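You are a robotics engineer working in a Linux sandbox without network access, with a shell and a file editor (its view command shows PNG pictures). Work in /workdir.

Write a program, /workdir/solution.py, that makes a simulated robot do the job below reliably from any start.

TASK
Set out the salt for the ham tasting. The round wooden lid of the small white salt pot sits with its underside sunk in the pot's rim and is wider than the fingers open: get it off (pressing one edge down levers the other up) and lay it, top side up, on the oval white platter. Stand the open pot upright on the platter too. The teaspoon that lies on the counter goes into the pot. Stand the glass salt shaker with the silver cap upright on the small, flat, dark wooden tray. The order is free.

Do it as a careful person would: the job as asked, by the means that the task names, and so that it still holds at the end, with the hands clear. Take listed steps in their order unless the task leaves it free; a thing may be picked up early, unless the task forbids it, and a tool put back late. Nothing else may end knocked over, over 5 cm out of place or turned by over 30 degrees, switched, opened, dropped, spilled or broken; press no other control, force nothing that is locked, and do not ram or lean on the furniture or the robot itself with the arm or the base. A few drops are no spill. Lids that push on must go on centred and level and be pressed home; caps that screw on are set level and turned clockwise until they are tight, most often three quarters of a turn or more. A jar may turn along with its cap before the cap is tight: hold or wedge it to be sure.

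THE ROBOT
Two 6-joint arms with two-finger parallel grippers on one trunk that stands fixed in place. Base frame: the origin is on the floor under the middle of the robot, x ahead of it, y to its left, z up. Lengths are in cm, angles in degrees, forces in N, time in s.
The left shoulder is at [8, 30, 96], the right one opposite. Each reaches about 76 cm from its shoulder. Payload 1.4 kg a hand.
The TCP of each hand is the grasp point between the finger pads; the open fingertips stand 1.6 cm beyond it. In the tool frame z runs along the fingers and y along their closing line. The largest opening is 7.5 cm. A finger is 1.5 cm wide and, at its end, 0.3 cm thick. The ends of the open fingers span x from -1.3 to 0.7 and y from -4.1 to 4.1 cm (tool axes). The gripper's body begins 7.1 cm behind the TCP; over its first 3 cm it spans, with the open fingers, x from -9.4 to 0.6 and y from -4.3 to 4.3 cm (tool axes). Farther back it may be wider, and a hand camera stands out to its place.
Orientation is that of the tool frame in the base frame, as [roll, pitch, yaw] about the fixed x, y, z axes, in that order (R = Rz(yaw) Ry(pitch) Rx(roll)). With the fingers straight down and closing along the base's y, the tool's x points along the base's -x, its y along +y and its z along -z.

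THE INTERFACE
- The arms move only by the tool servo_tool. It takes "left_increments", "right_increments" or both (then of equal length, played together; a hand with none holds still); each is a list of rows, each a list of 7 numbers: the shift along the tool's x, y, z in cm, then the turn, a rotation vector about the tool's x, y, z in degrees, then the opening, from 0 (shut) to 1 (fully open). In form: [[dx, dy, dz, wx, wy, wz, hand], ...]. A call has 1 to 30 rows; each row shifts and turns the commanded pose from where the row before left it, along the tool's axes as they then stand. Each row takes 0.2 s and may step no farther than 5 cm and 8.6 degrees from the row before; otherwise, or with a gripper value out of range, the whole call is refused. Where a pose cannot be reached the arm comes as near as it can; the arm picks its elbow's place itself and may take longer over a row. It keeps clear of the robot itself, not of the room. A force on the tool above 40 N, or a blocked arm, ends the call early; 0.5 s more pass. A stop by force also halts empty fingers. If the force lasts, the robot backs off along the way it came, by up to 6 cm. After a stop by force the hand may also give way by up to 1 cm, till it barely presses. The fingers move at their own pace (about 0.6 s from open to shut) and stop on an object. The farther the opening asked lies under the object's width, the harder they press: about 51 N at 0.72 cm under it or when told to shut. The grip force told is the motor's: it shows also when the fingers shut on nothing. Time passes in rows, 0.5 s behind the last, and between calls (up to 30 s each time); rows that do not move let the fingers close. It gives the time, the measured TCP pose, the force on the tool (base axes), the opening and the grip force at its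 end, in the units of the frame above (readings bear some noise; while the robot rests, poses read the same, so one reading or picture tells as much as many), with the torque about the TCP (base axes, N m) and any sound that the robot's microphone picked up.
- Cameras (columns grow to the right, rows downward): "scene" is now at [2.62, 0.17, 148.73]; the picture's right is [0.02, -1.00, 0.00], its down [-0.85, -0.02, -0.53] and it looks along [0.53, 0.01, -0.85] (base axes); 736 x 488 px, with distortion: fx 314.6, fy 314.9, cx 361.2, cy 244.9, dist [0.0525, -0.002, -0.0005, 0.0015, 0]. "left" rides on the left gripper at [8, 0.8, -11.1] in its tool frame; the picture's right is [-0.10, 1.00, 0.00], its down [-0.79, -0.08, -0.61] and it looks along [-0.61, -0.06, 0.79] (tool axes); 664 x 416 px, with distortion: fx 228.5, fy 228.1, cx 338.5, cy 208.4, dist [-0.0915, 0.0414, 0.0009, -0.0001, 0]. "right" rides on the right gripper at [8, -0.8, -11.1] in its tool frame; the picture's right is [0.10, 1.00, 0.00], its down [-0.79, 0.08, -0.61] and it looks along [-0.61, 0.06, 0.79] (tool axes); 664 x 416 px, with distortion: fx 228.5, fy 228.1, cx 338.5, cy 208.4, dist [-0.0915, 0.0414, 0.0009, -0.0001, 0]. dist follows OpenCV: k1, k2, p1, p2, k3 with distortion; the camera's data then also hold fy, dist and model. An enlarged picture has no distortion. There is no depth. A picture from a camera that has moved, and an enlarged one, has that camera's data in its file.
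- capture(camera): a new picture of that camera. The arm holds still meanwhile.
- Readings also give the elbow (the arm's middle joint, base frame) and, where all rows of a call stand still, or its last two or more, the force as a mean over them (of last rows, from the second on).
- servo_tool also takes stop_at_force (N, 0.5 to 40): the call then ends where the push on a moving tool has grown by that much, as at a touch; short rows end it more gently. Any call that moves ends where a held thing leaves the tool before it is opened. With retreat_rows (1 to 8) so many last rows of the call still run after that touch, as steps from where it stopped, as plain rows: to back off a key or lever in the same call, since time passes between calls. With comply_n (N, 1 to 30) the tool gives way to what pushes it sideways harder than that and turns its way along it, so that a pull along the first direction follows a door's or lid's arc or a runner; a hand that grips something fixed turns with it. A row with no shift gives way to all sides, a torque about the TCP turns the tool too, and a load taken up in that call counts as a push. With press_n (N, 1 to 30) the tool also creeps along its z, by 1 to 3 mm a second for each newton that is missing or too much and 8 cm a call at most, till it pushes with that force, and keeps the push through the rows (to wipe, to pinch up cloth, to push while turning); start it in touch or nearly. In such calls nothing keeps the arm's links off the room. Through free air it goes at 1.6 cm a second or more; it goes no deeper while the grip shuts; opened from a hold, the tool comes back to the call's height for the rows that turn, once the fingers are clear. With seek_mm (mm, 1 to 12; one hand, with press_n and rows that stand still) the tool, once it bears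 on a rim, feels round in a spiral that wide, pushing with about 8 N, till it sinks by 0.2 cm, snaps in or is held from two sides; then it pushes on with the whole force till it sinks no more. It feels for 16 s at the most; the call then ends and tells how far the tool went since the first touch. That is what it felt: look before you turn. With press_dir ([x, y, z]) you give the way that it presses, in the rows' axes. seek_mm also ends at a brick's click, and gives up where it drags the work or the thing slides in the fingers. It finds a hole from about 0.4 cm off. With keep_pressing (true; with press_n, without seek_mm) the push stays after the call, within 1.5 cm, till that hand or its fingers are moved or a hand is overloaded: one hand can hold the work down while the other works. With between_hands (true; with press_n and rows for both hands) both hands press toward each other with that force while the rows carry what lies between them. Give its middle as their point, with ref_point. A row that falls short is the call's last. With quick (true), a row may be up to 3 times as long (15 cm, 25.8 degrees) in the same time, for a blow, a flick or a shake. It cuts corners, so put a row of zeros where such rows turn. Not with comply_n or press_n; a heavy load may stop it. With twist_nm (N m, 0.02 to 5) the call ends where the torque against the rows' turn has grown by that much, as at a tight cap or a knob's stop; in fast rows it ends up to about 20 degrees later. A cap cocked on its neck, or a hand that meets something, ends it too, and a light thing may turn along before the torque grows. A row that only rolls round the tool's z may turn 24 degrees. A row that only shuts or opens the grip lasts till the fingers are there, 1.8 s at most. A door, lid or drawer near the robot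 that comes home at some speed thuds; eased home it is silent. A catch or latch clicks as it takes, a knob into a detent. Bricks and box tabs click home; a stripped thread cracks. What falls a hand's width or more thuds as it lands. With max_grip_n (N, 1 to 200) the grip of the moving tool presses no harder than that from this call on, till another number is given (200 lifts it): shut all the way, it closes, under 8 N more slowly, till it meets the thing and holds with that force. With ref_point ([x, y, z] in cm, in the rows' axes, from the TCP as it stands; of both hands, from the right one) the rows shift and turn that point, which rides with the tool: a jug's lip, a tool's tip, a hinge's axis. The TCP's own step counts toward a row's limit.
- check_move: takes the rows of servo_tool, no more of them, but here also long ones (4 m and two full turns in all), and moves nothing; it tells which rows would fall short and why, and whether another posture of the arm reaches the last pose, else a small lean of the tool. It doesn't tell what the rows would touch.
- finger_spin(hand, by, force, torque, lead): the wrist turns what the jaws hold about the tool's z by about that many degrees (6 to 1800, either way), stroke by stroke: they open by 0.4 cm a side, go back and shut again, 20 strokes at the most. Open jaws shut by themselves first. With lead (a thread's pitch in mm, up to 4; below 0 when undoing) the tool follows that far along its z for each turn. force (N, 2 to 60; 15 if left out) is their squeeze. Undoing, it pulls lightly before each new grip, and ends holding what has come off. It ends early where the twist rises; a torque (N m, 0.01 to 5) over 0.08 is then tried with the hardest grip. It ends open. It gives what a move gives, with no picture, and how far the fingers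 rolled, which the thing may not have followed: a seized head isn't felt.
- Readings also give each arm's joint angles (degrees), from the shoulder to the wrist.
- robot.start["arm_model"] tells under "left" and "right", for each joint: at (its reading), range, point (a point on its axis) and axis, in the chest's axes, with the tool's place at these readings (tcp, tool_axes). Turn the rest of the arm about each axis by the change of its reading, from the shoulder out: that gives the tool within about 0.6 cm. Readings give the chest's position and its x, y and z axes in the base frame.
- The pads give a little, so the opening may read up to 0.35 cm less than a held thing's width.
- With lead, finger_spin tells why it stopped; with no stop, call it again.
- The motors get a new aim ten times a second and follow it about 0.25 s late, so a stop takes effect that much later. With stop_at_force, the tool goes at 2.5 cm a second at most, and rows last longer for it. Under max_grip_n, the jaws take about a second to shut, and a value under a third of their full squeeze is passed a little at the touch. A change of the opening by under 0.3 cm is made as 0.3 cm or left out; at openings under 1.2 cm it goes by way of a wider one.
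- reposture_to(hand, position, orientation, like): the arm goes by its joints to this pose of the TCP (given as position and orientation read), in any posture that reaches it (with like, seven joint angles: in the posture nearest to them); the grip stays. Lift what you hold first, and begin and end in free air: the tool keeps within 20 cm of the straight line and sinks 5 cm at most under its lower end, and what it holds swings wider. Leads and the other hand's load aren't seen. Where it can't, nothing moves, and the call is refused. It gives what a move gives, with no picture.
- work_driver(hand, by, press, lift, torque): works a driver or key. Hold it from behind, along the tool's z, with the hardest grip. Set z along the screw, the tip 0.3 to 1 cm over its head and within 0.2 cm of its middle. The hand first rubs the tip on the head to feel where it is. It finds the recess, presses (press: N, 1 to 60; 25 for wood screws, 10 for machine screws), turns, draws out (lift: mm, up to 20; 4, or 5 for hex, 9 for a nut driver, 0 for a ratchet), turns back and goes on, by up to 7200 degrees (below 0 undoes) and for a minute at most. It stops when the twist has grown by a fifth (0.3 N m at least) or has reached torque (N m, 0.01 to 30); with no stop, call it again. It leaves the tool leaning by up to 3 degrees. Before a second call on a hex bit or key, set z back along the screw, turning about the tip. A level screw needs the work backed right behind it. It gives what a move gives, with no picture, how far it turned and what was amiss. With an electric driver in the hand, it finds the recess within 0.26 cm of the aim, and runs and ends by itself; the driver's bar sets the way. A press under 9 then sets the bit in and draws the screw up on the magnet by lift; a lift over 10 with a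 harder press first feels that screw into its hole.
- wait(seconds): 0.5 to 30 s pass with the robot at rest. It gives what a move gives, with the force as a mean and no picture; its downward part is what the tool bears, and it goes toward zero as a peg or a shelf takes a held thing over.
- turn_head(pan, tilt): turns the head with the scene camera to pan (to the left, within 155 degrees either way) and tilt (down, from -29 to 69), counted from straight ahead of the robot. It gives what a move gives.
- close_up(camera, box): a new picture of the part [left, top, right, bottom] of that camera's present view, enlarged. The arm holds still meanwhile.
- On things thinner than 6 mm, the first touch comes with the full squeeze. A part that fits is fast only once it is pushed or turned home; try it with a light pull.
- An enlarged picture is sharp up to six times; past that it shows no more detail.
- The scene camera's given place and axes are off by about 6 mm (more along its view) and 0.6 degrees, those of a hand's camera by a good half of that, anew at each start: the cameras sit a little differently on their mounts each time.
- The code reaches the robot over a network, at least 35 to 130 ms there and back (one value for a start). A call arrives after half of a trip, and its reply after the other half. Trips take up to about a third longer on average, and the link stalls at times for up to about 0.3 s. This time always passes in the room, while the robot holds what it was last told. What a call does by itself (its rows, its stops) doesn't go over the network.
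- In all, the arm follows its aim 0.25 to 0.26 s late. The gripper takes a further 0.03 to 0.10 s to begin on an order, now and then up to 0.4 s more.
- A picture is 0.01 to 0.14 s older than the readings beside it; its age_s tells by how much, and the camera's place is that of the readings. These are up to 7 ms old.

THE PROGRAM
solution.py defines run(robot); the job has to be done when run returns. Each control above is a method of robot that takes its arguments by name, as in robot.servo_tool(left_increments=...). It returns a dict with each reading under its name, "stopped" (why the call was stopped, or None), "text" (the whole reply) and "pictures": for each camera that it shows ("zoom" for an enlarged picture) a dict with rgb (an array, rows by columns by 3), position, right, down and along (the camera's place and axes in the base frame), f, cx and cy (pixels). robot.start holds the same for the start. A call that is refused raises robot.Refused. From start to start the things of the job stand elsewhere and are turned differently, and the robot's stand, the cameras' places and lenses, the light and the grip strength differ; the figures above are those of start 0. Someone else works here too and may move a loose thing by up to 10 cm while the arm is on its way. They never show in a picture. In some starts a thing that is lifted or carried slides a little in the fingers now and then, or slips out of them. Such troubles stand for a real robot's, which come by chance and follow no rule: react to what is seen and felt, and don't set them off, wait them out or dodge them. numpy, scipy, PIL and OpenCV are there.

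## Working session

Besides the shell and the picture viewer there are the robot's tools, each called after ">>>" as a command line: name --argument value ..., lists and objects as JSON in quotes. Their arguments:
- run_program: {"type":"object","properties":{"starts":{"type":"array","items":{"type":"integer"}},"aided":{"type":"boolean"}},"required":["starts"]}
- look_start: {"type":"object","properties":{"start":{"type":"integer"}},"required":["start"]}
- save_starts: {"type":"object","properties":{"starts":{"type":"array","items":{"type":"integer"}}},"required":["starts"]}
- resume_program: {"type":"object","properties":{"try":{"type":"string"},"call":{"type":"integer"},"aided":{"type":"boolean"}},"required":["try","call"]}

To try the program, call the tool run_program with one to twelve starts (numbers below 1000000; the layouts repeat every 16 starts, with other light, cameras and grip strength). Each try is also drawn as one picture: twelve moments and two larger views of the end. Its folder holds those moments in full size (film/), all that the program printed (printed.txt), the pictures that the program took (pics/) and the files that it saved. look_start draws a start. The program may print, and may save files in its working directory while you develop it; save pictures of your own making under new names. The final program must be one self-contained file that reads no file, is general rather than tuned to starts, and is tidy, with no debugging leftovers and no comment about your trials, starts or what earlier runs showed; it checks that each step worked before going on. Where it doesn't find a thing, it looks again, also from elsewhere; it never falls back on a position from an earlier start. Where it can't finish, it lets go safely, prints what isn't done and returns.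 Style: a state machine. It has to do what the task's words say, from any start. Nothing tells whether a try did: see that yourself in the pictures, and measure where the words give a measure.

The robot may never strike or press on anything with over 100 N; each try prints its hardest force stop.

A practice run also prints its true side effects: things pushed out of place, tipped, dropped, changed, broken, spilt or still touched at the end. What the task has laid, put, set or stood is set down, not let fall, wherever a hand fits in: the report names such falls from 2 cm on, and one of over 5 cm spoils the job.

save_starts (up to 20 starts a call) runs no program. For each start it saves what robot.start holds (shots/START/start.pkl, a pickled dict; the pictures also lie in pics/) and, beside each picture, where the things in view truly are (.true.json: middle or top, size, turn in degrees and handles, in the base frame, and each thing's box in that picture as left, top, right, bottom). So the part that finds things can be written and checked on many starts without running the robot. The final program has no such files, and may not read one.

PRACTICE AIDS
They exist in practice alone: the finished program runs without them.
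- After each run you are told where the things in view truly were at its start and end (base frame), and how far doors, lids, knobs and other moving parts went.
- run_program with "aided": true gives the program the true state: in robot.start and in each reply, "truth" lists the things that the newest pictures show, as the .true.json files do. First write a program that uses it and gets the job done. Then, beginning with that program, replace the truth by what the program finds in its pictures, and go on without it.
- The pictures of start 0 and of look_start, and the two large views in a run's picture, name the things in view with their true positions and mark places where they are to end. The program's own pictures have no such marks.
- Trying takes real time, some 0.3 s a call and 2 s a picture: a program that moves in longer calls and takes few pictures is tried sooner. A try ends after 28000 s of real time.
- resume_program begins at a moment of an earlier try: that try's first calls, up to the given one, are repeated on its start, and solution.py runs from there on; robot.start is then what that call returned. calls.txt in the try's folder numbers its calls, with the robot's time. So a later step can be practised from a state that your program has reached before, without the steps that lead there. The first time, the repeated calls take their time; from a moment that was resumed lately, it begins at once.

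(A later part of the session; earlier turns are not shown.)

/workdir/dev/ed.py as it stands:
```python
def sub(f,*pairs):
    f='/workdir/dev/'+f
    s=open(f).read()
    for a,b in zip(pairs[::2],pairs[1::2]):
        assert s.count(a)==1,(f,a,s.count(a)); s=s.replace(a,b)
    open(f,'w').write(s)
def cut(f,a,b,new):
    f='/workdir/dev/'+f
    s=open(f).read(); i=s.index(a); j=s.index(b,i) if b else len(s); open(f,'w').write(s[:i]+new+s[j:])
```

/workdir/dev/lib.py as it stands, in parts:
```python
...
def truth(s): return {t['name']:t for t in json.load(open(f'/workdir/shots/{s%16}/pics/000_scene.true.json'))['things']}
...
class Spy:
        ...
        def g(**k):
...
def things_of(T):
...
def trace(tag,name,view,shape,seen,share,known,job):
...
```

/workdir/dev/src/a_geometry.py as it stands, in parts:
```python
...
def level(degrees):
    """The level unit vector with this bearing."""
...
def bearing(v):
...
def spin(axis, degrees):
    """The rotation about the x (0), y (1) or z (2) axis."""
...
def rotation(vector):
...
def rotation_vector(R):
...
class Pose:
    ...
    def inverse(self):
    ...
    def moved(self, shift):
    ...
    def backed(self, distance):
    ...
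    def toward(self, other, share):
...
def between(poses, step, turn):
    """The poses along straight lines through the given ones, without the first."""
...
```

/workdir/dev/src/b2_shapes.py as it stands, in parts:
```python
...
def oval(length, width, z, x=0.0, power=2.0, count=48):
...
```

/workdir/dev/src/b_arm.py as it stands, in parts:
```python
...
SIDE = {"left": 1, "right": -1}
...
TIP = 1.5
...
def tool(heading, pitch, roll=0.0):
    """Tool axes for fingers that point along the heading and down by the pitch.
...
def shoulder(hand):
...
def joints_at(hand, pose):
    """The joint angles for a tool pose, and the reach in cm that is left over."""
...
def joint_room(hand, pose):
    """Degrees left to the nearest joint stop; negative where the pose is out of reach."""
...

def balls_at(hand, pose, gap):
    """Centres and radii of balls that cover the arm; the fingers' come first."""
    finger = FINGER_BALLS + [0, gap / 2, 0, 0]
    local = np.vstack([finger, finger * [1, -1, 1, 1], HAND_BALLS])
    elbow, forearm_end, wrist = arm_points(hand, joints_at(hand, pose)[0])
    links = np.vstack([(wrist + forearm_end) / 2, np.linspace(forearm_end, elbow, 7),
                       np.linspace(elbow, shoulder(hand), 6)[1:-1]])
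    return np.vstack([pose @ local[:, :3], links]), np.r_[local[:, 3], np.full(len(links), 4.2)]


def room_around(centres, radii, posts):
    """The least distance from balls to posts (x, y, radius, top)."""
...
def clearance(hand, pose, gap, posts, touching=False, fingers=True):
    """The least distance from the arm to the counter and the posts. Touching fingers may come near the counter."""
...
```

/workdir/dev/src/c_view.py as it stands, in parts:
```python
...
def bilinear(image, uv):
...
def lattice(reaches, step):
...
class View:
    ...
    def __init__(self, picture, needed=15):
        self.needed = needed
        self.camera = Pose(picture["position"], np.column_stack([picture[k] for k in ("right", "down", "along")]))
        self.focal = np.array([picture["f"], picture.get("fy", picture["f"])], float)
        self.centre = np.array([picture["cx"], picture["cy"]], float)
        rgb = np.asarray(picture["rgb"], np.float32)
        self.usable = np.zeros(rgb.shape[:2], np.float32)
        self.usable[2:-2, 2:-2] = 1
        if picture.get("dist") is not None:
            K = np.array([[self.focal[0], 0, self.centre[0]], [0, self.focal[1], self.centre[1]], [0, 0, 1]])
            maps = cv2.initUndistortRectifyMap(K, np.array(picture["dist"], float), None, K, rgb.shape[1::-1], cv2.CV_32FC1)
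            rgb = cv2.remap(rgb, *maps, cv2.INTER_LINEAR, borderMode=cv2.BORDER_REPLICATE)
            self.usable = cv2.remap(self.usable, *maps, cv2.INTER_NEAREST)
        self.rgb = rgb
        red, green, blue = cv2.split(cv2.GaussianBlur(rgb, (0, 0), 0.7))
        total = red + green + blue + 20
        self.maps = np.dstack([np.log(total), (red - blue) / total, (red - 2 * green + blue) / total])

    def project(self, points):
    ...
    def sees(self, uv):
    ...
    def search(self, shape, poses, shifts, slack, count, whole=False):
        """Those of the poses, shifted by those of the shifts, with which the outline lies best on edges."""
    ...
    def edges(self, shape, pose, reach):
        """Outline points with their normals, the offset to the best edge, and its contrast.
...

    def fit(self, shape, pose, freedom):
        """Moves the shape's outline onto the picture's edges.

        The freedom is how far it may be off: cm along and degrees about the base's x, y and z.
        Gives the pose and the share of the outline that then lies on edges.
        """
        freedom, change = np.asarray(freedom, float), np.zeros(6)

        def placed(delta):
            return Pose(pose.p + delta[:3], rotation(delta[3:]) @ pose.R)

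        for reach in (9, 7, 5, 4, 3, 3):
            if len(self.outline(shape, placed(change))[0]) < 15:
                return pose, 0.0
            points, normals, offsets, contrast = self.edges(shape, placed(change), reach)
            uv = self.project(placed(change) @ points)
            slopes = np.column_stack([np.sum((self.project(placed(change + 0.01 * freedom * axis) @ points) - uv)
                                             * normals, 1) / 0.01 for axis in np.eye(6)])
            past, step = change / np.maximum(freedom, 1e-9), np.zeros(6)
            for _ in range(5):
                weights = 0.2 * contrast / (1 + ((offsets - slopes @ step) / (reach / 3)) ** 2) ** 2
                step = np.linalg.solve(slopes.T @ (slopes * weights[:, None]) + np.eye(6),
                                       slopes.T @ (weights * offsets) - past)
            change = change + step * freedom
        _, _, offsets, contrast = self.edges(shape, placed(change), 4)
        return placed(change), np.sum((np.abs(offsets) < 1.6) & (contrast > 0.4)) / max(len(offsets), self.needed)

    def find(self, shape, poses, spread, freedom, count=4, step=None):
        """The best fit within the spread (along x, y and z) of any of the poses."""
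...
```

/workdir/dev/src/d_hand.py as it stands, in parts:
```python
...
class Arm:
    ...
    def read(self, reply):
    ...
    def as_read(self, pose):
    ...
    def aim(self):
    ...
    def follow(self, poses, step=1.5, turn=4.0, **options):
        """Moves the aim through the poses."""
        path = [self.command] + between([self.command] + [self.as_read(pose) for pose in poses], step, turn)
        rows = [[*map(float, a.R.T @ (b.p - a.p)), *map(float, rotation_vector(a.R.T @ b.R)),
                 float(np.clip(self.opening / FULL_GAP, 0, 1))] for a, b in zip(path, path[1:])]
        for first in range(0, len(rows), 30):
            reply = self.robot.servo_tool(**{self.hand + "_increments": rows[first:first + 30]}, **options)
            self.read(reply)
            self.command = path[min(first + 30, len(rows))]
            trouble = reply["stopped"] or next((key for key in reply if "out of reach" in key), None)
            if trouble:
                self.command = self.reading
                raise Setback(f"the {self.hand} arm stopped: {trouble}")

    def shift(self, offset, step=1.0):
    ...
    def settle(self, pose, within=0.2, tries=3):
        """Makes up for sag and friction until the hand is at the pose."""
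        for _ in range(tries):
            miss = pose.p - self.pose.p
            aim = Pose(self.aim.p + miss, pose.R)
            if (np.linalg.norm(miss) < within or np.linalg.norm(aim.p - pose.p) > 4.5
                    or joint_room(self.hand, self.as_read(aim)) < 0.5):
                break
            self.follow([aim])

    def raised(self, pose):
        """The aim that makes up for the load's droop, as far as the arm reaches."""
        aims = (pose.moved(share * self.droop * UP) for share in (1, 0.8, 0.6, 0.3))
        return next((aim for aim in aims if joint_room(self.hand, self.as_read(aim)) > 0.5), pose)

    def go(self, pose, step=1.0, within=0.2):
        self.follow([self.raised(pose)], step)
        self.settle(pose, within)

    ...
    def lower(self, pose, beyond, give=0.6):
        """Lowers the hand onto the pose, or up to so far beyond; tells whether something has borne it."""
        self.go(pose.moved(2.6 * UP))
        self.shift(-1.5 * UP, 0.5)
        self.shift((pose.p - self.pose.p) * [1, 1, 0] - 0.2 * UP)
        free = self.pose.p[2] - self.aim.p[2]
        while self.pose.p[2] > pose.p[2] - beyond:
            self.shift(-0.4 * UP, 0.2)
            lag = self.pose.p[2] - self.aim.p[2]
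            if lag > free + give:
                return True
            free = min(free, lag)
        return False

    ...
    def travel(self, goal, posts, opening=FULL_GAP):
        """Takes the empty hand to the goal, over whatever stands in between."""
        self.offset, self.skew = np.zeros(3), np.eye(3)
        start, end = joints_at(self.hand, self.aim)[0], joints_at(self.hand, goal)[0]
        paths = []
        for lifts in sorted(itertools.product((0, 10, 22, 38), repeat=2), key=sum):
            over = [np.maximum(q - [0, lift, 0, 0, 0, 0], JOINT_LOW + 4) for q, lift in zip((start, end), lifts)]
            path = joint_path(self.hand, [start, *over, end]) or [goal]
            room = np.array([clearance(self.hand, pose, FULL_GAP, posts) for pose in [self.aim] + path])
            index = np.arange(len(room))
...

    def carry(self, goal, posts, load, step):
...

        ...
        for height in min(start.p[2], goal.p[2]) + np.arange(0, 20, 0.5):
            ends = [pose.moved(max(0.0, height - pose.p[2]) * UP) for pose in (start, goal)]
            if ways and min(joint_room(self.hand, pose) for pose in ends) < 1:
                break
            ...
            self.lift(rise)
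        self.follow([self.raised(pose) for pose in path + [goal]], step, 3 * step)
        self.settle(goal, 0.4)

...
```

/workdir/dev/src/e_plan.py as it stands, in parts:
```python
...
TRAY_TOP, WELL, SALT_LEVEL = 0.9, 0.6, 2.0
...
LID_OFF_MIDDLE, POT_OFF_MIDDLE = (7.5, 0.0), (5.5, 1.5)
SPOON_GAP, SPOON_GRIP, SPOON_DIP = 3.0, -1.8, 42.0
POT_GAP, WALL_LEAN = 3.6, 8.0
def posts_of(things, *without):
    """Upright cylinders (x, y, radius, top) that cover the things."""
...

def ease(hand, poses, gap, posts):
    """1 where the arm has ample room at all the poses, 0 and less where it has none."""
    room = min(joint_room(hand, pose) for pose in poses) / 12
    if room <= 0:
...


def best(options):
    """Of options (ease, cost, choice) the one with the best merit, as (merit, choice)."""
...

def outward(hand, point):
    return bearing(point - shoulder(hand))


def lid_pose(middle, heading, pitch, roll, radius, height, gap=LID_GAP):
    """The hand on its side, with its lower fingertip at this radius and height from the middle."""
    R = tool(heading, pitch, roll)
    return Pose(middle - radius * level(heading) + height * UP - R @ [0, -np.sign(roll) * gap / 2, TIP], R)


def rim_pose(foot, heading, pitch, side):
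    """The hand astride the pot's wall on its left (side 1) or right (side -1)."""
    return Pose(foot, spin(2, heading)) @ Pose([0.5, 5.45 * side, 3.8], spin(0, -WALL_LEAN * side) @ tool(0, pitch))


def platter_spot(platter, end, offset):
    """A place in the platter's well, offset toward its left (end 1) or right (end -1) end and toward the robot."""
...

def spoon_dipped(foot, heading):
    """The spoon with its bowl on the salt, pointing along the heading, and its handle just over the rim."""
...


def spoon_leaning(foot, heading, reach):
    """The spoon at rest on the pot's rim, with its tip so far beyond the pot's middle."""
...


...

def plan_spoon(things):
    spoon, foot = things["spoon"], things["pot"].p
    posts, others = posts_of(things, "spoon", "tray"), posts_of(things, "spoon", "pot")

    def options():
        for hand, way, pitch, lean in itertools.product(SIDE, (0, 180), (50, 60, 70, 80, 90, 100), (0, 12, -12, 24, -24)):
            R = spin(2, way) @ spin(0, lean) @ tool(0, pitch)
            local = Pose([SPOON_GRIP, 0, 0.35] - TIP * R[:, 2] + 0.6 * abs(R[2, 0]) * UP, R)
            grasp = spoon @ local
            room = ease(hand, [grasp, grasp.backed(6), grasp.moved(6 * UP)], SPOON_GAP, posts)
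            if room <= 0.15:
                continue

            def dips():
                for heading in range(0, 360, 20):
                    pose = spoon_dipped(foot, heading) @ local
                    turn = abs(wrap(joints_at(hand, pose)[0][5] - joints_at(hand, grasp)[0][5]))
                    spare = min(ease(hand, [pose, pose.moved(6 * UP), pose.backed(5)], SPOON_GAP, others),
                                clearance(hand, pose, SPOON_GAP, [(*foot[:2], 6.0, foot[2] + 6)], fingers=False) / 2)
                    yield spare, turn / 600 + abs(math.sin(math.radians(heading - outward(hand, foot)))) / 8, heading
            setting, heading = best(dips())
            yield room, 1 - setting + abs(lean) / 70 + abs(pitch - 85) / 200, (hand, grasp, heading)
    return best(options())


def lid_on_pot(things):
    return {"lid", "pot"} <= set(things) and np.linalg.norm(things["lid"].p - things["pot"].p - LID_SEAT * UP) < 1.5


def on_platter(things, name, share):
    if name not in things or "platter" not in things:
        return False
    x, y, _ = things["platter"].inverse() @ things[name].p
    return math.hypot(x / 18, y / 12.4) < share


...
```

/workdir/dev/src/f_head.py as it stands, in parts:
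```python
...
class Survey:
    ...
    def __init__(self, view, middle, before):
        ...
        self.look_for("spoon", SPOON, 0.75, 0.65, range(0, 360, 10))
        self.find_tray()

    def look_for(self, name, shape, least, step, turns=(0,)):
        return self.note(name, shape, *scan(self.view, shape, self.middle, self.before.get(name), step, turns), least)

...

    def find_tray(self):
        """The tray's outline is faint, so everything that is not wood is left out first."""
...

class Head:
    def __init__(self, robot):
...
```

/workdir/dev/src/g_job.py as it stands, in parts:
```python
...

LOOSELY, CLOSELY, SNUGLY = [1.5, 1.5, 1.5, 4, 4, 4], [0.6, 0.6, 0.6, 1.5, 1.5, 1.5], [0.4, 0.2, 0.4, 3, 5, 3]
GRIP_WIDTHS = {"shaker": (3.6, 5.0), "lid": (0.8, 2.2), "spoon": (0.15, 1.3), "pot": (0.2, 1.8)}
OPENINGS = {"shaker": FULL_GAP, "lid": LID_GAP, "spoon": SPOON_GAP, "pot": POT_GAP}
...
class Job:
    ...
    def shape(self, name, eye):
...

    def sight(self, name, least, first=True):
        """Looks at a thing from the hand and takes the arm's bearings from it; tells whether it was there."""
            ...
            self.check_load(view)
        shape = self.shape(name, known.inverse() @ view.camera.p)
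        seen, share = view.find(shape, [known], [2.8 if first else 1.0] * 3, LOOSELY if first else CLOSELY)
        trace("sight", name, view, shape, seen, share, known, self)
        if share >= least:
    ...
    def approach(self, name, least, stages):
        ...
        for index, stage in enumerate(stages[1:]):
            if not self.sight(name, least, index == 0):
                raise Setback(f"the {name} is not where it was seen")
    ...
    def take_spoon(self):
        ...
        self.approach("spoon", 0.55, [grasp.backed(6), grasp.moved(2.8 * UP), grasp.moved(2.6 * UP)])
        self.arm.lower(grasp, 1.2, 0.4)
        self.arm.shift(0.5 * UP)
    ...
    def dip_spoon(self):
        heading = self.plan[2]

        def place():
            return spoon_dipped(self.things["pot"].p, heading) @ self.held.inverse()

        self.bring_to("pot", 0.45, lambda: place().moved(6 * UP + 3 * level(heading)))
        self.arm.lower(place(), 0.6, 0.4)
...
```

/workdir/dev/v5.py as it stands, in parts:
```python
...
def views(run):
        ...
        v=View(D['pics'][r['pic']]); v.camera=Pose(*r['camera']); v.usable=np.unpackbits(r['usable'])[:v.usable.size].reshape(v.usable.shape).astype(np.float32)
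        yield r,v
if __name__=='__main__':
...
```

```bash
cd /workdir/dev; python - <<'E'
from ed import *
sub('src/b_arm.py','def balls_at','''def outward(hand, point):
    return bearing(point - shoulder(hand))


def within_reach(hand, pose):
    """The pose with its tool turned no more than the arm needs to get there."""
    if joint_room(hand, pose) > 1:
        return pose
    roll = np.clip(joints_at(hand, pose)[0][5], -100, 100)
    easy = Pose(pose.p, tool(outward(hand, pose.p), 20, roll))
    turned_poses = (pose.toward(easy, share) for share in np.arange(0.02, 1, 0.02))
    return next((other for other in turned_poses if joint_room(hand, other) > 1), pose)


def balls_at''')
cut('src/e_plan.py','def outward','def lid_pose','')
cut('src/d_hand.py','    def raised','    def go(','')
sub('src/d_hand.py','self.follow([self.raised(pose)], step)','self.follow([pose.moved(self.droop * UP)], step)','[self.raised(pose) for pose in path + [goal]]','[pose.moved(self.droop * UP) for pose in path + [goal]]',
'''        path = [self.command] + between([self.command] + [self.as_read(pose) for pose in poses], step, turn)
''','''        path = between([self.command] + [within_reach(self.hand, self.as_read(pose)) for pose in poses], step, turn)
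        path = [self.command] + [within_reach(self.hand, pose) for pose in path]
''','''            if (np.linalg.norm(miss) < within or np.linalg.norm(aim.p - pose.p) > 4.5
                    or joint_room(self.hand, self.as_read(aim)) < 0.5):''','''            if np.linalg.norm(miss) < within or np.linalg.norm(aim.p - pose.p) > 4.5:''',
'''            ends = [pose.moved(max(0.0, height - pose.p[2]) * UP) for pose in (start, goal)]
''','''            ends = [within_reach(self.hand, pose.moved(max(0.0, height - pose.p[2]) * UP)) for pose in (start, goal)]
''','''        self.shift(-1.5 * UP, 0.5)
''','''        self.follow([Pose(self.aim.p - 1.5 * UP, pose.R)], 0.5)
''','''        start, end = joints_at(self.hand, self.aim)[0], joints_at(self.hand, goal)[0]
''','''        start, end = (joints_at(self.hand, pose)[0] for pose in (self.aim, within_reach(self.hand, goal)))
''')
sub('src/d_hand.py','path = [self.command] + [within_reach(self.hand, pose) for pose in path]','path = [self.command] + between([self.command] + [within_reach(self.hand, pose) for pose in path], 4.9, 8.4)')
cut('src/e_plan.py','def spoon_dipped','def spoon_leaning','''def spoon_dipped(foot, heading, dip, roll):
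    """The spoon with its bowl on the salt, pointing along the heading, and its handle over the rim."""
    R = spin(2, heading) @ spin(1, dip) @ spin(0, roll)
    return Pose(foot + 2.6 * level(heading) + SALT_LEVEL * UP - R @ [7, 0, 0.8], R)


''')
cut('src/e_plan.py','def plan_spoon','def lid_on_pot','''def plan_spoon(things):
    """The fingers must close nearly level, or the flat handle rolls over between them."""
    spoon, foot = things["spoon"], things["pot"].p
    posts, others = posts_of(things, "spoon", "tray"), posts_of(things, "spoon", "pot")
    pot = [(*foot[:2], 6.0, foot[2] + POT_HEIGHT)]

    def grasps():
        for hand, way, pitch, lean in itertools.product(SIDE, (0, 180), range(45, 130, 10), (0, 5, -5, 10, -10, 14, -14)):
            R = spin(2, way) @ spin(0, lean) @ tool(0, pitch)
            grasp = spoon @ Pose([SPOON_GRIP, 0, 0.35] - TIP * R[:, 2] + 0.6 * abs(R[2, 0]) * UP, R)
            room = ease(hand, [grasp, grasp.moved(1.5 * UP)], SPOON_GAP, posts, 7)
            if room > 0.15:
                room = min(room, clearance(hand, within_reach(hand, grasp.backed(6)), SPOON_GAP, posts) / 3)
                yield room, (lean / 16) ** 2 + abs(pitch - 85) / 200, hand, grasp

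    def dips(hand, grasp):
        grip, twist = spoon.inverse() @ grasp, joints_at(hand, grasp)[0][5]
        for choice in itertools.product(range(0, 360, 20), (38, 50), (0, 20, -20)):
            pose = spoon_dipped(foot, *choice) @ grip
            room = ease(hand, [pose, pose.moved(3 * UP)], SPOON_GAP, others)
            if room > 0.15:
                room = min(room, clearance(hand, pose, SPOON_GAP, pot, fingers=False) / 2)
                sideways = abs(math.sin(math.radians(choice[0] - outward(hand, foot))))
                turn = abs(joints_at(hand, pose)[0][5] - twist)
                yield room, turn / 600 + sideways / 8 + (choice[1] - 38 + abs(choice[2])) / 100, choice

    def options():
        for room, cost, hand, grasp in sorted(grasps(), key=lambda grasp: grasp[1] - grasp[0])[:25]:
            setting, dip = best(dips(hand, grasp))
            if dip:
                yield room, cost + 1 - setting, (hand, grasp, dip)
    return best(options())


''')
sub('src/e_plan.py','SPOON_GAP, SPOON_GRIP, SPOON_DIP = 3.0, -1.8, 42.0','SPOON_GAP, SPOON_GRIP = 3.0, -1.2','def ease(hand, poses, gap, posts):','def ease(hand, poses, gap, posts, ample=12):','for pose in poses) / 12','for pose in poses) / ample')
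sub('src/g_job.py','''        heading = self.plan[2]

        def place():
            return spoon_dipped(self.things["pot"].p, heading) @''','''        dip = self.plan[2]

        def place():
            return spoon_dipped(self.things["pot"].p, *dip) @''','3 * level(heading)','3 * level(dip[0])','self.arm.lower(grasp, 1.2, 0.4)','self.arm.lower(grasp, 1.8, 0.7)','"spoon": (0.15, 1.3)','"spoon": (0.08, 1.3)',
'''        seen, share = view.find(shape, [known], [2.8 if first else 1.0] * 3, LOOSELY if first else CLOSELY)
''','''        if first:
            leaning = [Pose(known.p, rotation(turn) @ known.R) for turn in lattice((4, 4, 0), 4)]
            seen, share = view.find(shape, leaning, (2.8, 2.8, 2.8), LOOSELY, 8)
        else:
            seen, share = view.find(shape, [known], (1, 1, 1), CLOSELY)
''')
E
cat > p3.py <<'E'
from lib import *
import time
rng=np.random.default_rng(int(sys.argv[1]) if len(sys.argv)>1 else 0); t=time.time(); n=0
for s in range(16):
    th=things_of(truth(s)); th['shaker']=Pose(th['tray'].p+.9*UP); th['lid']=Pose(platter_spot(th['platter'],-1,LID_OFF_MIDDLE)); o='%2d'%s; S=th['spoon']
    for k in range(4):
        while k:
            th['spoon']=Pose(S.p+rng.uniform(5,10)*level(rng.uniform(0,360)),spin(2,rng.uniform(-35,35))@S.R)
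            pts=th['spoon']@[[-7,0,0],[0,0,0],[7,0,0]]
            if room_around(pts,0,posts_of(th,'spoon'))>2 and pts[:,0].min()>th['platter'].p[0]-30: break
        m,c=plan_spoon(th); n+=1
        if not c: o+=' | NONE %s %.0f'%(th['spoon'].p[:2].round(),bearing(th['spoon'].R[:,0])); continue
        L=th['spoon'].inverse()@c[1]; o+=' | %.2f %s l%3.0f zx%3.0f r%2.0f %s'%(m,c[0][0],np.degrees(np.arcsin(L.R[2,1])),np.degrees(np.arcsin(L.R[0,2])),joint_room(c[0],c[1]),c[2][1:])
    print(o)
print((time.time()-t)/n)
E
python p3.py
```

```text
 0 | 0.75 l l -5 zx -5 r19 (38, 0) | 0.54 l l  0 zx 25 r15 (38, 20) | 0.68 l l -5 zx  5 r15 (38, 0) | 0.19 l l 10 zx -5 r 6 (38, 0)
 1 | 0.89 l l  0 zx -5 r14 (38, 0) | 0.79 l l  0 zx-25 r15 (38, 0) | 0.92 l l  0 zx -5 r14 (38, 0) | 0.93 l l  0 zx -5 r12 (38, 0)
 2 | 0.75 r l  0 zx-25 r17 (38, 0) | 0.82 r l  0 zx-25 r38 (38, 0) | 0.78 r l  0 zx-25 r23 (38, 0) | 0.70 r l  0 zx -5 r14 (50, 0)
 3 | 0.40 l l -5 zx 35 r16 (38, -20) | 0.17 r l  5 zx 15 r11 (38, 20) | 0.43 r l  5 zx  5 r18 (38, 20) | 0.37 r l  5 zx  5 r14 (38, 20)
 4 | 0.75 l l -5 zx  5 r17 (38, 0) | 0.14 r l-10 zx  5 r24 (38, -20) | 0.32 l l-10 zx  5 r 8 (38, 0) | 0.13 r l-10 zx  5 r22 (38, -20)
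 5 | 0.79 l l  0 zx-25 r31 (38, 0) | 0.77 l l  5 zx  5 r18 (38, 0) | 0.46 l l  5 zx  5 r15 (38, 0) | 0.84 l l  0 zx -5 r17 (38, 0)
 6 | 0.76 r l  0 zx-25 r15 (38, 0) | 0.87 r l  0 zx-15 r33 (38, 0) | 0.82 r l  0 zx-15 r21 (38, 0) | 0.83 r l  0 zx-15 r20 (38, 0)
 7 | 0.74 l l  0 zx  5 r11 (38, 0) | NONE [49. -1.] -73 | 0.71 l l  0 zx -5 r12 (38, 0) | 0.66 l l  0 zx  5 r21 (38, 0)
 8 | 0.82 r l  0 zx -5 r11 (38, 0) | 0.33 r l -5 zx-25 r30 (38, 0) | 0.58 r l  0 zx  5 r23 (38, 20) | 0.89 r l  0 zx -5 r24 (38, 0)
 9 | 0.92 r l  0 zx-15 r37 (38, 0) | 0.93 r l  0 zx-15 r37 (38, 0) | 0.92 r l  0 zx-15 r37 (38, 0) | 0.91 r l  0 zx-15 r39 (38, 0)
10 | 0.97 r l  0 zx -5 r13 (38, 0) | 0.85 r l  0 zx-25 r23 (38, 0) | 0.71 r l  5 zx-25 r48 (38, 0) | 0.90 r l  0 zx-15 r21 (38, 0)
11 | 0.52 r l -5 zx  5 r27 (38, -20) | 0.83 r l  0 zx -5 r22 (38, 0) | 0.82 r l  0 zx -5 r11 (38, 0) | 0.81 r l  0 zx -5 r11 (38, 0)
12 | 0.85 l l  0 zx -5 r12 (38, 0) | 0.47 l l-10 zx  5 r10 (38, 0) | 0.90 l l  0 zx -5 r14 (38, 0) | 0.68 l l  5 zx  5 r13 (38, 0)
13 | 0.45 l l  0 zx 25 r22 (38, -20) | 0.61 r l -5 zx -5 r14 (50, 0) | 0.41 l l  0 zx 35 r17 (38, -20) | 0.38 l l  0 zx 35 r11 (38, 20)
14 | 0.64 r l  0 zx  5 r 9 (50, 0) | 0.50 r l -5 zx  5 r26 (38, -20) | 0.82 r l  0 zx -5 r17 (38, 0) | 0.51 r l -5 zx  5 r17 (38, -20)
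15 | 0.80 l l  0 zx  5 r12 (38, 0) | 0.22 l l  5 zx -5 r11 (38, 0) | 0.88 l l  0 zx -5 r11 (38, 0) | 0.88 l l  0 zx -5 r16 (38, 0)
0.7794510908424854
```

```bash
cd /workdir/dev; cat > p4.py <<'E'
from lib import *
rng=np.random.default_rng(5); bad=0; n=0
for s in range(16):
    th=things_of(truth(s)); th['shaker']=Pose(th['tray'].p+.9*UP); th['lid']=Pose(platter_spot(th['platter'],-1,LID_OFF_MIDDLE)); S=th['spoon']
    for k in range(14):
        while 1:
            th['spoon']=Pose(S.p+rng.uniform(5,10)*level(rng.uniform(0,360)),spin(2,rng.uniform(-35,35))@S.R)
            pts=th['spoon']@[[-7,0,0],[0,0,0],[7,0,0]]
            if room_around(pts,0,posts_of(th,'spoon'))>2 and pts[:,0].min()>th['platter'].p[0]-30: break
        m,c=plan_spoon(th); n+=1
        if not c:
            bad+=1; spoon=th['spoon']; posts=posts_of(th,'spoon','tray'); L=[]
            for hand, way, pitch, lean in itertools.product(SIDE, (0, 180), range(45, 130, 10), (0, 5, -5, 10, -10, 14, -14)):
                R = spin(2, way) @ spin(0, lean) @ tool(0, pitch); g = spoon @ Pose([SPOON_GRIP, 0, 0.35] - TIP * R[:, 2] + 0.6 * abs(R[2, 0]) * UP, R)
                L.append((round(min(joint_room(hand,g)/7,clearance(hand,g,3,posts,True)/3),2),round(joint_room(hand,g)),round(clearance(hand,g,3,posts,True),1),round(clearance(hand,within_reach(hand,g.backed(6)),3,posts),1),hand,way,pitch,lean))
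            print(s,spoon.p[:2].round(),round(bearing(spoon.R[:,0])),'room %.1f'%room_around(pts,0,posts),max(L))
print(bad,n)
E
python p4.py
```

```text
5 [48. 23.] -152 room 2.4 (np.float64(-0.0), 48, np.float64(-0.0), np.float64(3.1), 'left', 180, 45, 14)
5 [51. 25.] -125 room 2.0 (np.float64(-0.08), 14, np.float64(-0.2), np.float64(2.7), 'left', 0, 125, -14)
2 224
```

```bash
cd /workdir/dev; python -c "
from lib import *
import v5
for r,v in v5.views('019_start39'):
    if r['name']=='platter':
        S=Pose(*r['seen']); P,n,o,c=v.edges(PLATTER,S,4); print(len(o)); print(np.c_[v.project(S@P),(v.camera.inverse()@(S@P))[:,2],o,c][::8].round(1)); break
for r,v in v5.views('019_start37'):
    if r['name']=='pot':
        known=Pose(*r['known']); leaning = [Pose(known.p, rotation(turn) @ known.R) for turn in lattice((4, 4, 0), 4)]
        seen, share = v.find(CLOSED_POT, leaning, (2.8, 2.8, 2.8), LOOSELY, 8); print(share,seen.p-known.p,rotation_vector(seen.R))
"
```

```text
239
[[ 273.6  248.9   16.5   -0.2    0.8]
 [ 229.7  240.6   12.3    0.     0.8]
 [ 188.3  223.5    9.9    0.1    0.8]
 [ 149.1  202.2    8.3    0.1    0.8]
 [ 110.6  178.2    7.2   -0.     0.8]
 [  74.2  153.     6.4    0.     0.8]
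 [  39.2  127.2    5.7   -0.     0.8]
 [  76.7 -921.9    4.5    0.     0.1]
 [  92.5 -874.2    4.7   -0.9    0.1]
 [ 107.  -830.7    4.9    1.3    0.1]
 [ 120.3 -790.8    5.1    1.2    0.1]
 [ 133.6 -750.5    5.4   -3.7    0.1]
 [ 148.5 -704.5    5.7   -3.5    0.1]
 [ 161.9 -663.1    6.     3.5    0.1]
 [ 175.  -622.3    6.3   -1.9    0.1]
 [ 189.1 -577.3    6.7   -3.5    0. ]
 [ 201.7 -537.2    7.1    0.3    0. ]
 [ 215.4 -492.2    7.5    2.9    0. ]
 [ 227.8 -451.5    8.     0.1    0. ]
 [ 241.  -406.7    8.6   -1.6    0. ]
 [ 253.4 -364.2    9.3   -0.2    0.1]
 [ 265.3 -322.1   10.1    0.3    0.1]
 [ 277.4 -278.2   11.     3.5    0.1]
 [ 288.9 -234.8   12.    -4.     0. ]
 [ 299.9 -191.6   13.2    0.     0. ]
 [ 310.5 -147.4   14.7   -3.8    0. ]
 [ 320.4 -103.9   16.4   -3.4    0. ]
 [ 329.5  -59.8   18.5    1.     0.1]
 [ 337.6  -15.5   21.     2.3    0.4]
 [ 344.3   28.9   24.     0.     0.7]]
0.9919354838709677 [ 1.74  0.31 -3.92] [6.19 8.28 0.1 ]
0.992 [ 1.93  0.34 -4.  ] [ 5.92  8.42 -0.2 ]
0.5365853658536586 [ 0.31  0.78 -2.06] [ 4.65  2.97 -0.09]
1.0 [ 1.88  0.24 -3.96] [ 5.63  8.49 -0.64]
0.9919354838709677 [ 1.83  0.44 -4.13] [6.26 8.54 0.06]
```

```bash
cd /workdir/dev; python - <<'E'
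from ed import *
sub('src/c_view.py','''        self.usable = np.zeros(rgb.shape[:2], np.float32)
        self.usable[2:-2, 2:-2] = 1
''','''        self.usable = np.ones(rgb.shape[:2], np.float32)
''','''        self.rgb = rgb
''','''        self.usable[[0, 1, -2, -1]] = self.usable[:, [0, 1, -2, -1]] = 0
        self.rgb = rgb
''','''    def fit(self, shape, pose, freedom):
        """Moves the shape's outline onto the picture's edges.

        The freedom is how far it may be off: cm along and degrees about the base's x, y and z.
        Gives the pose and the share of the outline that then lies on edges.
        """
        freedom, change = np.asarray(freedom, float), np.zeros(6)

        def placed(delta):
            return Pose(pose.p + delta[:3], rotation(delta[3:]) @ pose.R)

        for reach in (9, 7, 5, 4, 3, 3):''','''    def fit(self, shape, pose, freedom, start=None, pivot=None):
        """Moves the shape's outline onto the picture's edges, beginning at the start.

        The freedom is how far it may be off the pose: cm along x, y and z, and degrees about them at the pivot.
        Gives the pose and the share of the outline that then lies on edges.
        """
        freedom, start, pivot = np.asarray(freedom, float), start or pose, pose.p if pivot is None else pivot

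        def placed(delta):
            turn = rotation(delta[3:])
            return Pose(pivot + turn @ (pose.p - pivot) + delta[:3], turn @ pose.R)

        change = np.r_[0, 0, 0, rotation_vector(start.R @ pose.R.T)]
        change[:3] = start.p - placed(change).p
        for reach in (9, 7, 7, 5, 4, 3, 3):''')
s=open('src/c_view.py').read().rstrip('\n')+'''

    def find_known(self, shape, pose):
        """The best fit of a thing with a known pose, in a view whose camera may be well off in its bearing."""
        pivot = self.camera.p
        poses = [Pose(pivot, rotation(turn)) @ pose.moved(-pivot) for turn in lattice((6, 6, 0), 6)]
        starts = self.search(shape, poses, lattice((2.8, 2.8, 2.0), 0.4), 0.3, 8) or [pose]
        return max((self.fit(shape, pose, [1.5, 1.5, 1.5, 5, 5, 4], start, pivot) for start in starts),
                   key=lambda fit: fit[1])


'''
open('src/c_view.py','w').write(s)
cut('src/g_job.py','        if first:\n','        trace("sight"','''        seen, share = view.find_known(shape, known) if first else view.find(shape, [known], (1, 1, 1), CLOSELY)
''')
sub('src/g_job.py','LOOSELY, CLOSELY, SNUGLY = [1.5, 1.5, 1.5, 4, 4, 4], ','CLOSELY, SNUGLY = ')
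sub('v5.py',"        yield r,v","        v.usable[[0,1,-2,-1]]=v.usable[:,[0,1,-2,-1]]=0\n        yield r,v")
E
cat > v6.py <<'E'
from lib import *
import v5,time,os
for run in sorted(os.path.basename(os.path.dirname(f)) for a in sys.argv[1:] for f in glob.glob(f'../runs/{a}*/trace.pkl')):
    last=None; o=[]
    for r,v in v5.views(run):
        key=(r['tag'],r['name'],r['held'] is None)
        if r['tag']=='sight' and key!=last:
            K=Pose(*r['known']); S=Pose(*r['seen']); t=time.time(); p,s=v.find_known(r['shape'],K)
            o.append('%s%s %.2f>%.2f d%.1f r%s'%(r['name'][:3],'' if r['held'] is None else '*',r['share'],s,np.linalg.norm(p.p-S.p),str(rotation_vector(p.R@K.R.T).round().astype(int)).replace(' ',',').replace(',,',',').replace('[,','[')))
        last=key
    print(run[4:],' | '.join(o))
E
python v6.py 018 019
```

```text
start32 sha 0.77>0.77 d0.0 r[3,3,1] | tra* 0.60>0.75 d0.0 r[-1,0,0] | pot 0.99>0.99 d0.0 r[1,-2,0] | pla* 0.26>0.91 d0.7 r[-1,-1,0] | pla* 0.33>0.91 d0.2 r[-1,-1,0] | spo 0.98>0.98 d0.2 r[0,-1,-1] | pot* 0.93>0.91 d0.1 r[1,1,0] | pot 0.90>0.90 d0.0 r[0,-2,0] | pla* 0.91>1.00 d0.1 r[1,-1,-1]
start33 sha 0.62>0.62 d0.0 r[3,2,1] | tra* 0.91>0.90 d0.1 r[-1,0,0] | pot 1.00>1.00 d0.0 r[-1,1,1] | pla* 0.24>0.89 d0.1 r[-1,-1,0] | pla* 0.27>0.89 d0.1 r[-1,-1,0] | spo 0.99>0.94 d0.5 r[0,0,2] | pot* 0.60>0.85 d0.0 r[0,-1,0] | pot 0.99>0.99 d0.0 r[0,0,1] | pla* 0.76>0.96 d0.1 r[-1,1,0] | pot 0.99>0.99 d0.0 r[0,0,0] | pla* 0.76>0.91 d0.2 r[0,1,1]
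start34 sha 0.54>0.54 d0.0 r[0,1,-1] | tra* 0.69>0.84 d0.0 r[0,0,-1] | pot 0.97>0.97 d0.0 r[1,2,0] | pla* 0.30>0.98 d0.1 r[-1,-1,0] | pla* 0.29>0.98 d0.2 r[-1,-1,0] | spo 0.19>0.24 d2.6 r[-7,2,1] | pot* 0.43>0.91 d0.1 r[1,0,0] | pot* 0.50>0.86 d0.0 r[1,0,0] | pot 0.96>0.96 d0.0 r[1,1,-1] | pla* 1.00>1.00 d0.0 r[-1,1,0]
start35 sha 0.57>0.57 d0.0 r[0,3,-2] | tra* 0.64>0.77 d0.2 r[-1,1,1] | pot 0.92>0.89 d0.0 r[-2,2,-1] | pla* 0.88>1.00 d0.4 r[-1,-1,1] | spo 0.99>1.00 d0.4 r[-2,-1,-1] | spo 0.88>0.85 d0.3 r[-2,0,-1] | pot 0.98>0.98 d0.0 r[-2,2,-2] | pla* 1.00>1.00 d0.1 r[0,0,1]
start36 sha 0.61>0.61 d0.0 r[-1,2,0] | tra* 0.76>0.93 d0.1 r[-2,0,1] | pot 0.98>0.98 d0.0 r[-1,-2,-1] | pla* 0.89>1.00 d0.1 r[-1,0,0] | spo 0.94>0.92 d0.0 r[0,-1,0] | pot 1.00>1.00 d0.0 r[-1,0,0] | pla* 1.00>1.00 d0.1 r[0,0,1]
start37 sha 0.59>0.59 d0.1 r[1,1,-1] | tra* 0.82>0.82 d0.0 r[-1,0,1] | pot 0.51>0.99 d2.7 r[6,8,0]
start38 sha 0.77>0.73 d0.2 r[-2,3,1] | tra* 0.85>0.80 d0.1 r[1,2,2] | pot 0.98>0.97 d0.0 r[-1,-1,0] | pla* 0.89>1.00 d0.0 r[-1,-1,0] | spo 0.99>0.97 d0.0 r[-2,0,1] | pot* 0.41>0.94 d0.0 r[-1,-1,-1] | pot* 0.45>0.90 d0.0 r[-1,-1,0] | pot 0.99>0.99 d0.0 r[-2,0,0] | pla* 1.00>1.00 d0.1 r[-1,0,1]
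start39 sha 0.44>0.44 d0.0 r[-2,0,0] | tra* 0.83>0.88 d0.1 r[1,0,1] | pot 0.98>0.98 d0.0 r[-4,0,-1] | pla* 0.29>1.00 d0.1 r[0,-2,0] | pla* 0.31>0.97 d0.3 r[-1,-2,0] | spo 1.00>1.00 d0.1 r[-4,0,2] | pot* 0.80>0.78 d0.4 r[1,4,0] | pot 0.97>0.98 d0.0 r[-4,-1,-1] | pla* 1.00>1.00 d0.0 r[0,-3,0]
start40 sha 0.69>0.69 d0.0 r[-3,-3,0] | tra* 0.73>0.54 d3.7 r[-3,4,-2] | pot 0.94>0.93 d0.0 r[-1,-4,1] | pla* 0.88>1.00 d0.0 r[0,-1,-1] | spo 0.97>0.94 d0.4 r[2,-2,4] | pot* 0.66>0.84 d0.0 r[4,-3,0] | pot 0.99>0.99 d0.1 r[1,-5,2] | pla* 1.00>1.00 d0.1 r[-2,0,0]
```

```bash
cd /workdir/dev; python - <<'E'
from ed import *
sub('src/c_view.py','''    def find_known(self, shape, pose):
        """The best fit of a thing with a known pose, in a view whose camera may be well off in its bearing."""''','''    def find_known(self, shape, pose, doubt):
        """The best fit of a thing with a known pose; the doubt, up to 1, is how far off the camera's pose may be."""''',
'rotation(turn)) @ pose.moved(-pivot) for turn in lattice((6, 6, 0), 6)]','rotation(doubt * turn)) @ pose.moved(-pivot) for turn in lattice((6, 6, 0), 6)]',
'''        starts = self.search(shape, poses, lattice((2.8, 2.8, 2.0), 0.4), 0.3, 8) or [pose]
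        return max((self.fit(shape, pose, [1.5, 1.5, 1.5, 5, 5, 4], start, pivot) for start in starts),
                   key=lambda fit: fit[1])
''','''        starts = self.search(shape, poses, doubt * lattice((2.8, 2.8, 2.0), 0.4), 0.1 + 0.2 * doubt, 8)
        freedom = doubt * np.array([1.5, 1.5, 1.5, 5, 5, 4])
        return max((self.fit(shape, pose, freedom, start, pivot) for start in [pose] + starts), key=lambda fit: fit[1])

    def keep_wood(self, counter_points):
        """Leaves out all that is less warm or less red than the counter at these points."""
        maps = cv2.GaussianBlur(self.maps, (0, 0), 2.5)
        uv = self.project(counter_points)
        if self.sees(uv).any():
            counter = np.percentile(bilinear(maps, uv[self.sees(uv)]), 60, axis=0)
            wood = np.all(maps[..., 1:] > counter[1:] - [0.07, 0.018], axis=-1).astype(np.uint8)
            self.usable *= cv2.erode(cv2.dilate(wood, np.ones((3, 3))), np.ones((9, 9)))
''')
cut('src/f_head.py','        self.find_tray()','    def look_for','''        if "platter" in self.things:
            view.keep_wood(self.things["platter"] @ oval(44, 33, 0))
            self.look_for("tray", TRAY, 0.58, 0.6, range(0, 180, 15))

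''')
cut('src/f_head.py','    def find_tray','class Head','\n')
sub('src/g_job.py','''view.find_known(shape, known) if first else view.find(shape, [known], (1, 1, 1), CLOSELY)''','view.find_known(shape, known, doubt)',
'def sight(self, name, least, first=True):','def sight(self, name, least, doubt=0.45):','self.sight(name, least, index == 0)','self.sight(name, least, 0.35 if index else 1.0)',
'CLOSELY, SNUGLY = [0.6, 0.6, 0.6, 1.5, 1.5, 1.5], ','SNUGLY = ',
'''        shape = self.shape(name, known.inverse()''','''        if name == "tray":
            view.keep_wood(known @ oval(17, 12, 0))
        shape = self.shape(name, known.inverse()''')
E
cat > v7.py <<'E'
from lib import *
import v5,time,os,copy
rng=np.random.default_rng(0); res={}
alt={'shaker':[[(SHAKER[0][0],a),(SHAKER[1][0],b)] for a,b in ((METAL,PALE),(WHITE,WHITE.copy()),(STEEL,PALE),(STEEL,np.array([4.,-20,0,0])))]}
for run in sorted(os.path.basename(os.path.dirname(f)) for a in sys.argv[2:] for f in glob.glob(f'../runs/{a}*/trace.pkl')):
    last=None; done=set()
    for r,v in v5.views(run):
        key=(r['tag'],r['name'],r['held'] is None)
        if r['tag']=='sight' and r['name'] in sys.argv[1].split(',') and (key,key==last) not in done and r['share']>.22:
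            done.add((key,key==last)); K=Pose(*r['known']); doubt=.45 if r['held'] is not None else 1 if key!=last else .35
            if r['name']=='tray': v.keep_wood(K@oval(17,12,0))
            for i,sh in enumerate(alt.get(r['name'],[r['shape']])):
                p,s=v.find_known(sh,K,doubt); f=v.find_known(sh,K.moved(rng.uniform(7,10)*level(rng.uniform(0,360))),doubt)
                res.setdefault((r['name'],doubt,i),[]).append((s,f[1] if np.linalg.norm(f[0].p-p.p)>1.5 else 0,np.linalg.norm(p.p-r['seen'][0])))
        last=key
for k,a in sorted(res.items()): a=np.array(a); print(k,'true',np.sort(a[:,0])[:5],'false',np.sort(a[:,1])[-4:],'moved',np.sort(a[:,2])[-2:])
E
python v7.py shaker,tray,pot,platter,spoon 018 019
```

```text
('platter', 0.45, 0) true [0.89 0.91 0.96 0.98 1.  ] false [0.15 0.16 0.18 0.29] moved [0.58 0.62]
('pot', 0.35, 0) true [0.44 0.88 0.91 0.96 0.97] false [0.18 0.19 0.28 0.3 ] moved [0.04 0.92]
('pot', 0.45, 0) true [0.77 0.83 0.84 0.85 0.91] false [0.2  0.25 0.3  0.46] moved [0.17 0.47]
('pot', 1, 0) true [0.89 0.93 0.97 0.97 0.98] false [0.49 0.52 0.56 0.58] moved [0.02 2.75]
('shaker', 0.35, 0) true [0.44 0.45 0.54 0.55 0.55] false [0.26 0.27 0.28 0.29] moved [0.08 0.2 ]
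('shaker', 0.35, 1) true [0.68 0.7  0.71 0.76 0.78] false [0.44 0.46 0.48 0.53] moved [0.22 0.38]
('shaker', 0.35, 2) true [0.57 0.64 0.66 0.66 0.66] false [0.19 0.35 0.41 0.48] moved [0.06 0.2 ]
('shaker', 0.35, 3) true [0.62 0.62 0.67 0.72 0.72] false [0.37 0.41 0.45 0.46] moved [0.2  0.39]
('shaker', 1, 0) true [0.44 0.54 0.57 0.59 0.61] false [0.21 0.21 0.21 0.34] moved [0.09 0.19]
('shaker', 1, 1) true [0.74 0.77 0.79 0.81 0.86] false [0.44 0.45 0.49 0.63] moved [0.18 0.24]
('shaker', 1, 2) true [0.57 0.66 0.68 0.69 0.72] false [0.34 0.36 0.39 0.52] moved [0.2  0.28]
('shaker', 1, 3) true [0.64 0.7  0.72 0.73 0.79] false [0.33 0.37 0.39 0.43] moved [0.15 0.18]
('spoon', 0.35, 0) true [0.77 0.83 0.91 0.93 0.95] false [0.12 0.16 0.17 0.19] moved [0.37 3.2 ]
('spoon', 1, 0) true [0.92 0.94 0.94 0.97 0.98] false [0.16 0.29 0.55 0.85] moved [0.39 0.53]
('tray', 0.45, 0) true [0.71 0.75 0.75 0.8  0.82] false [0.44 0.49 0.5  0.56] moved [0.23 0.24]
```

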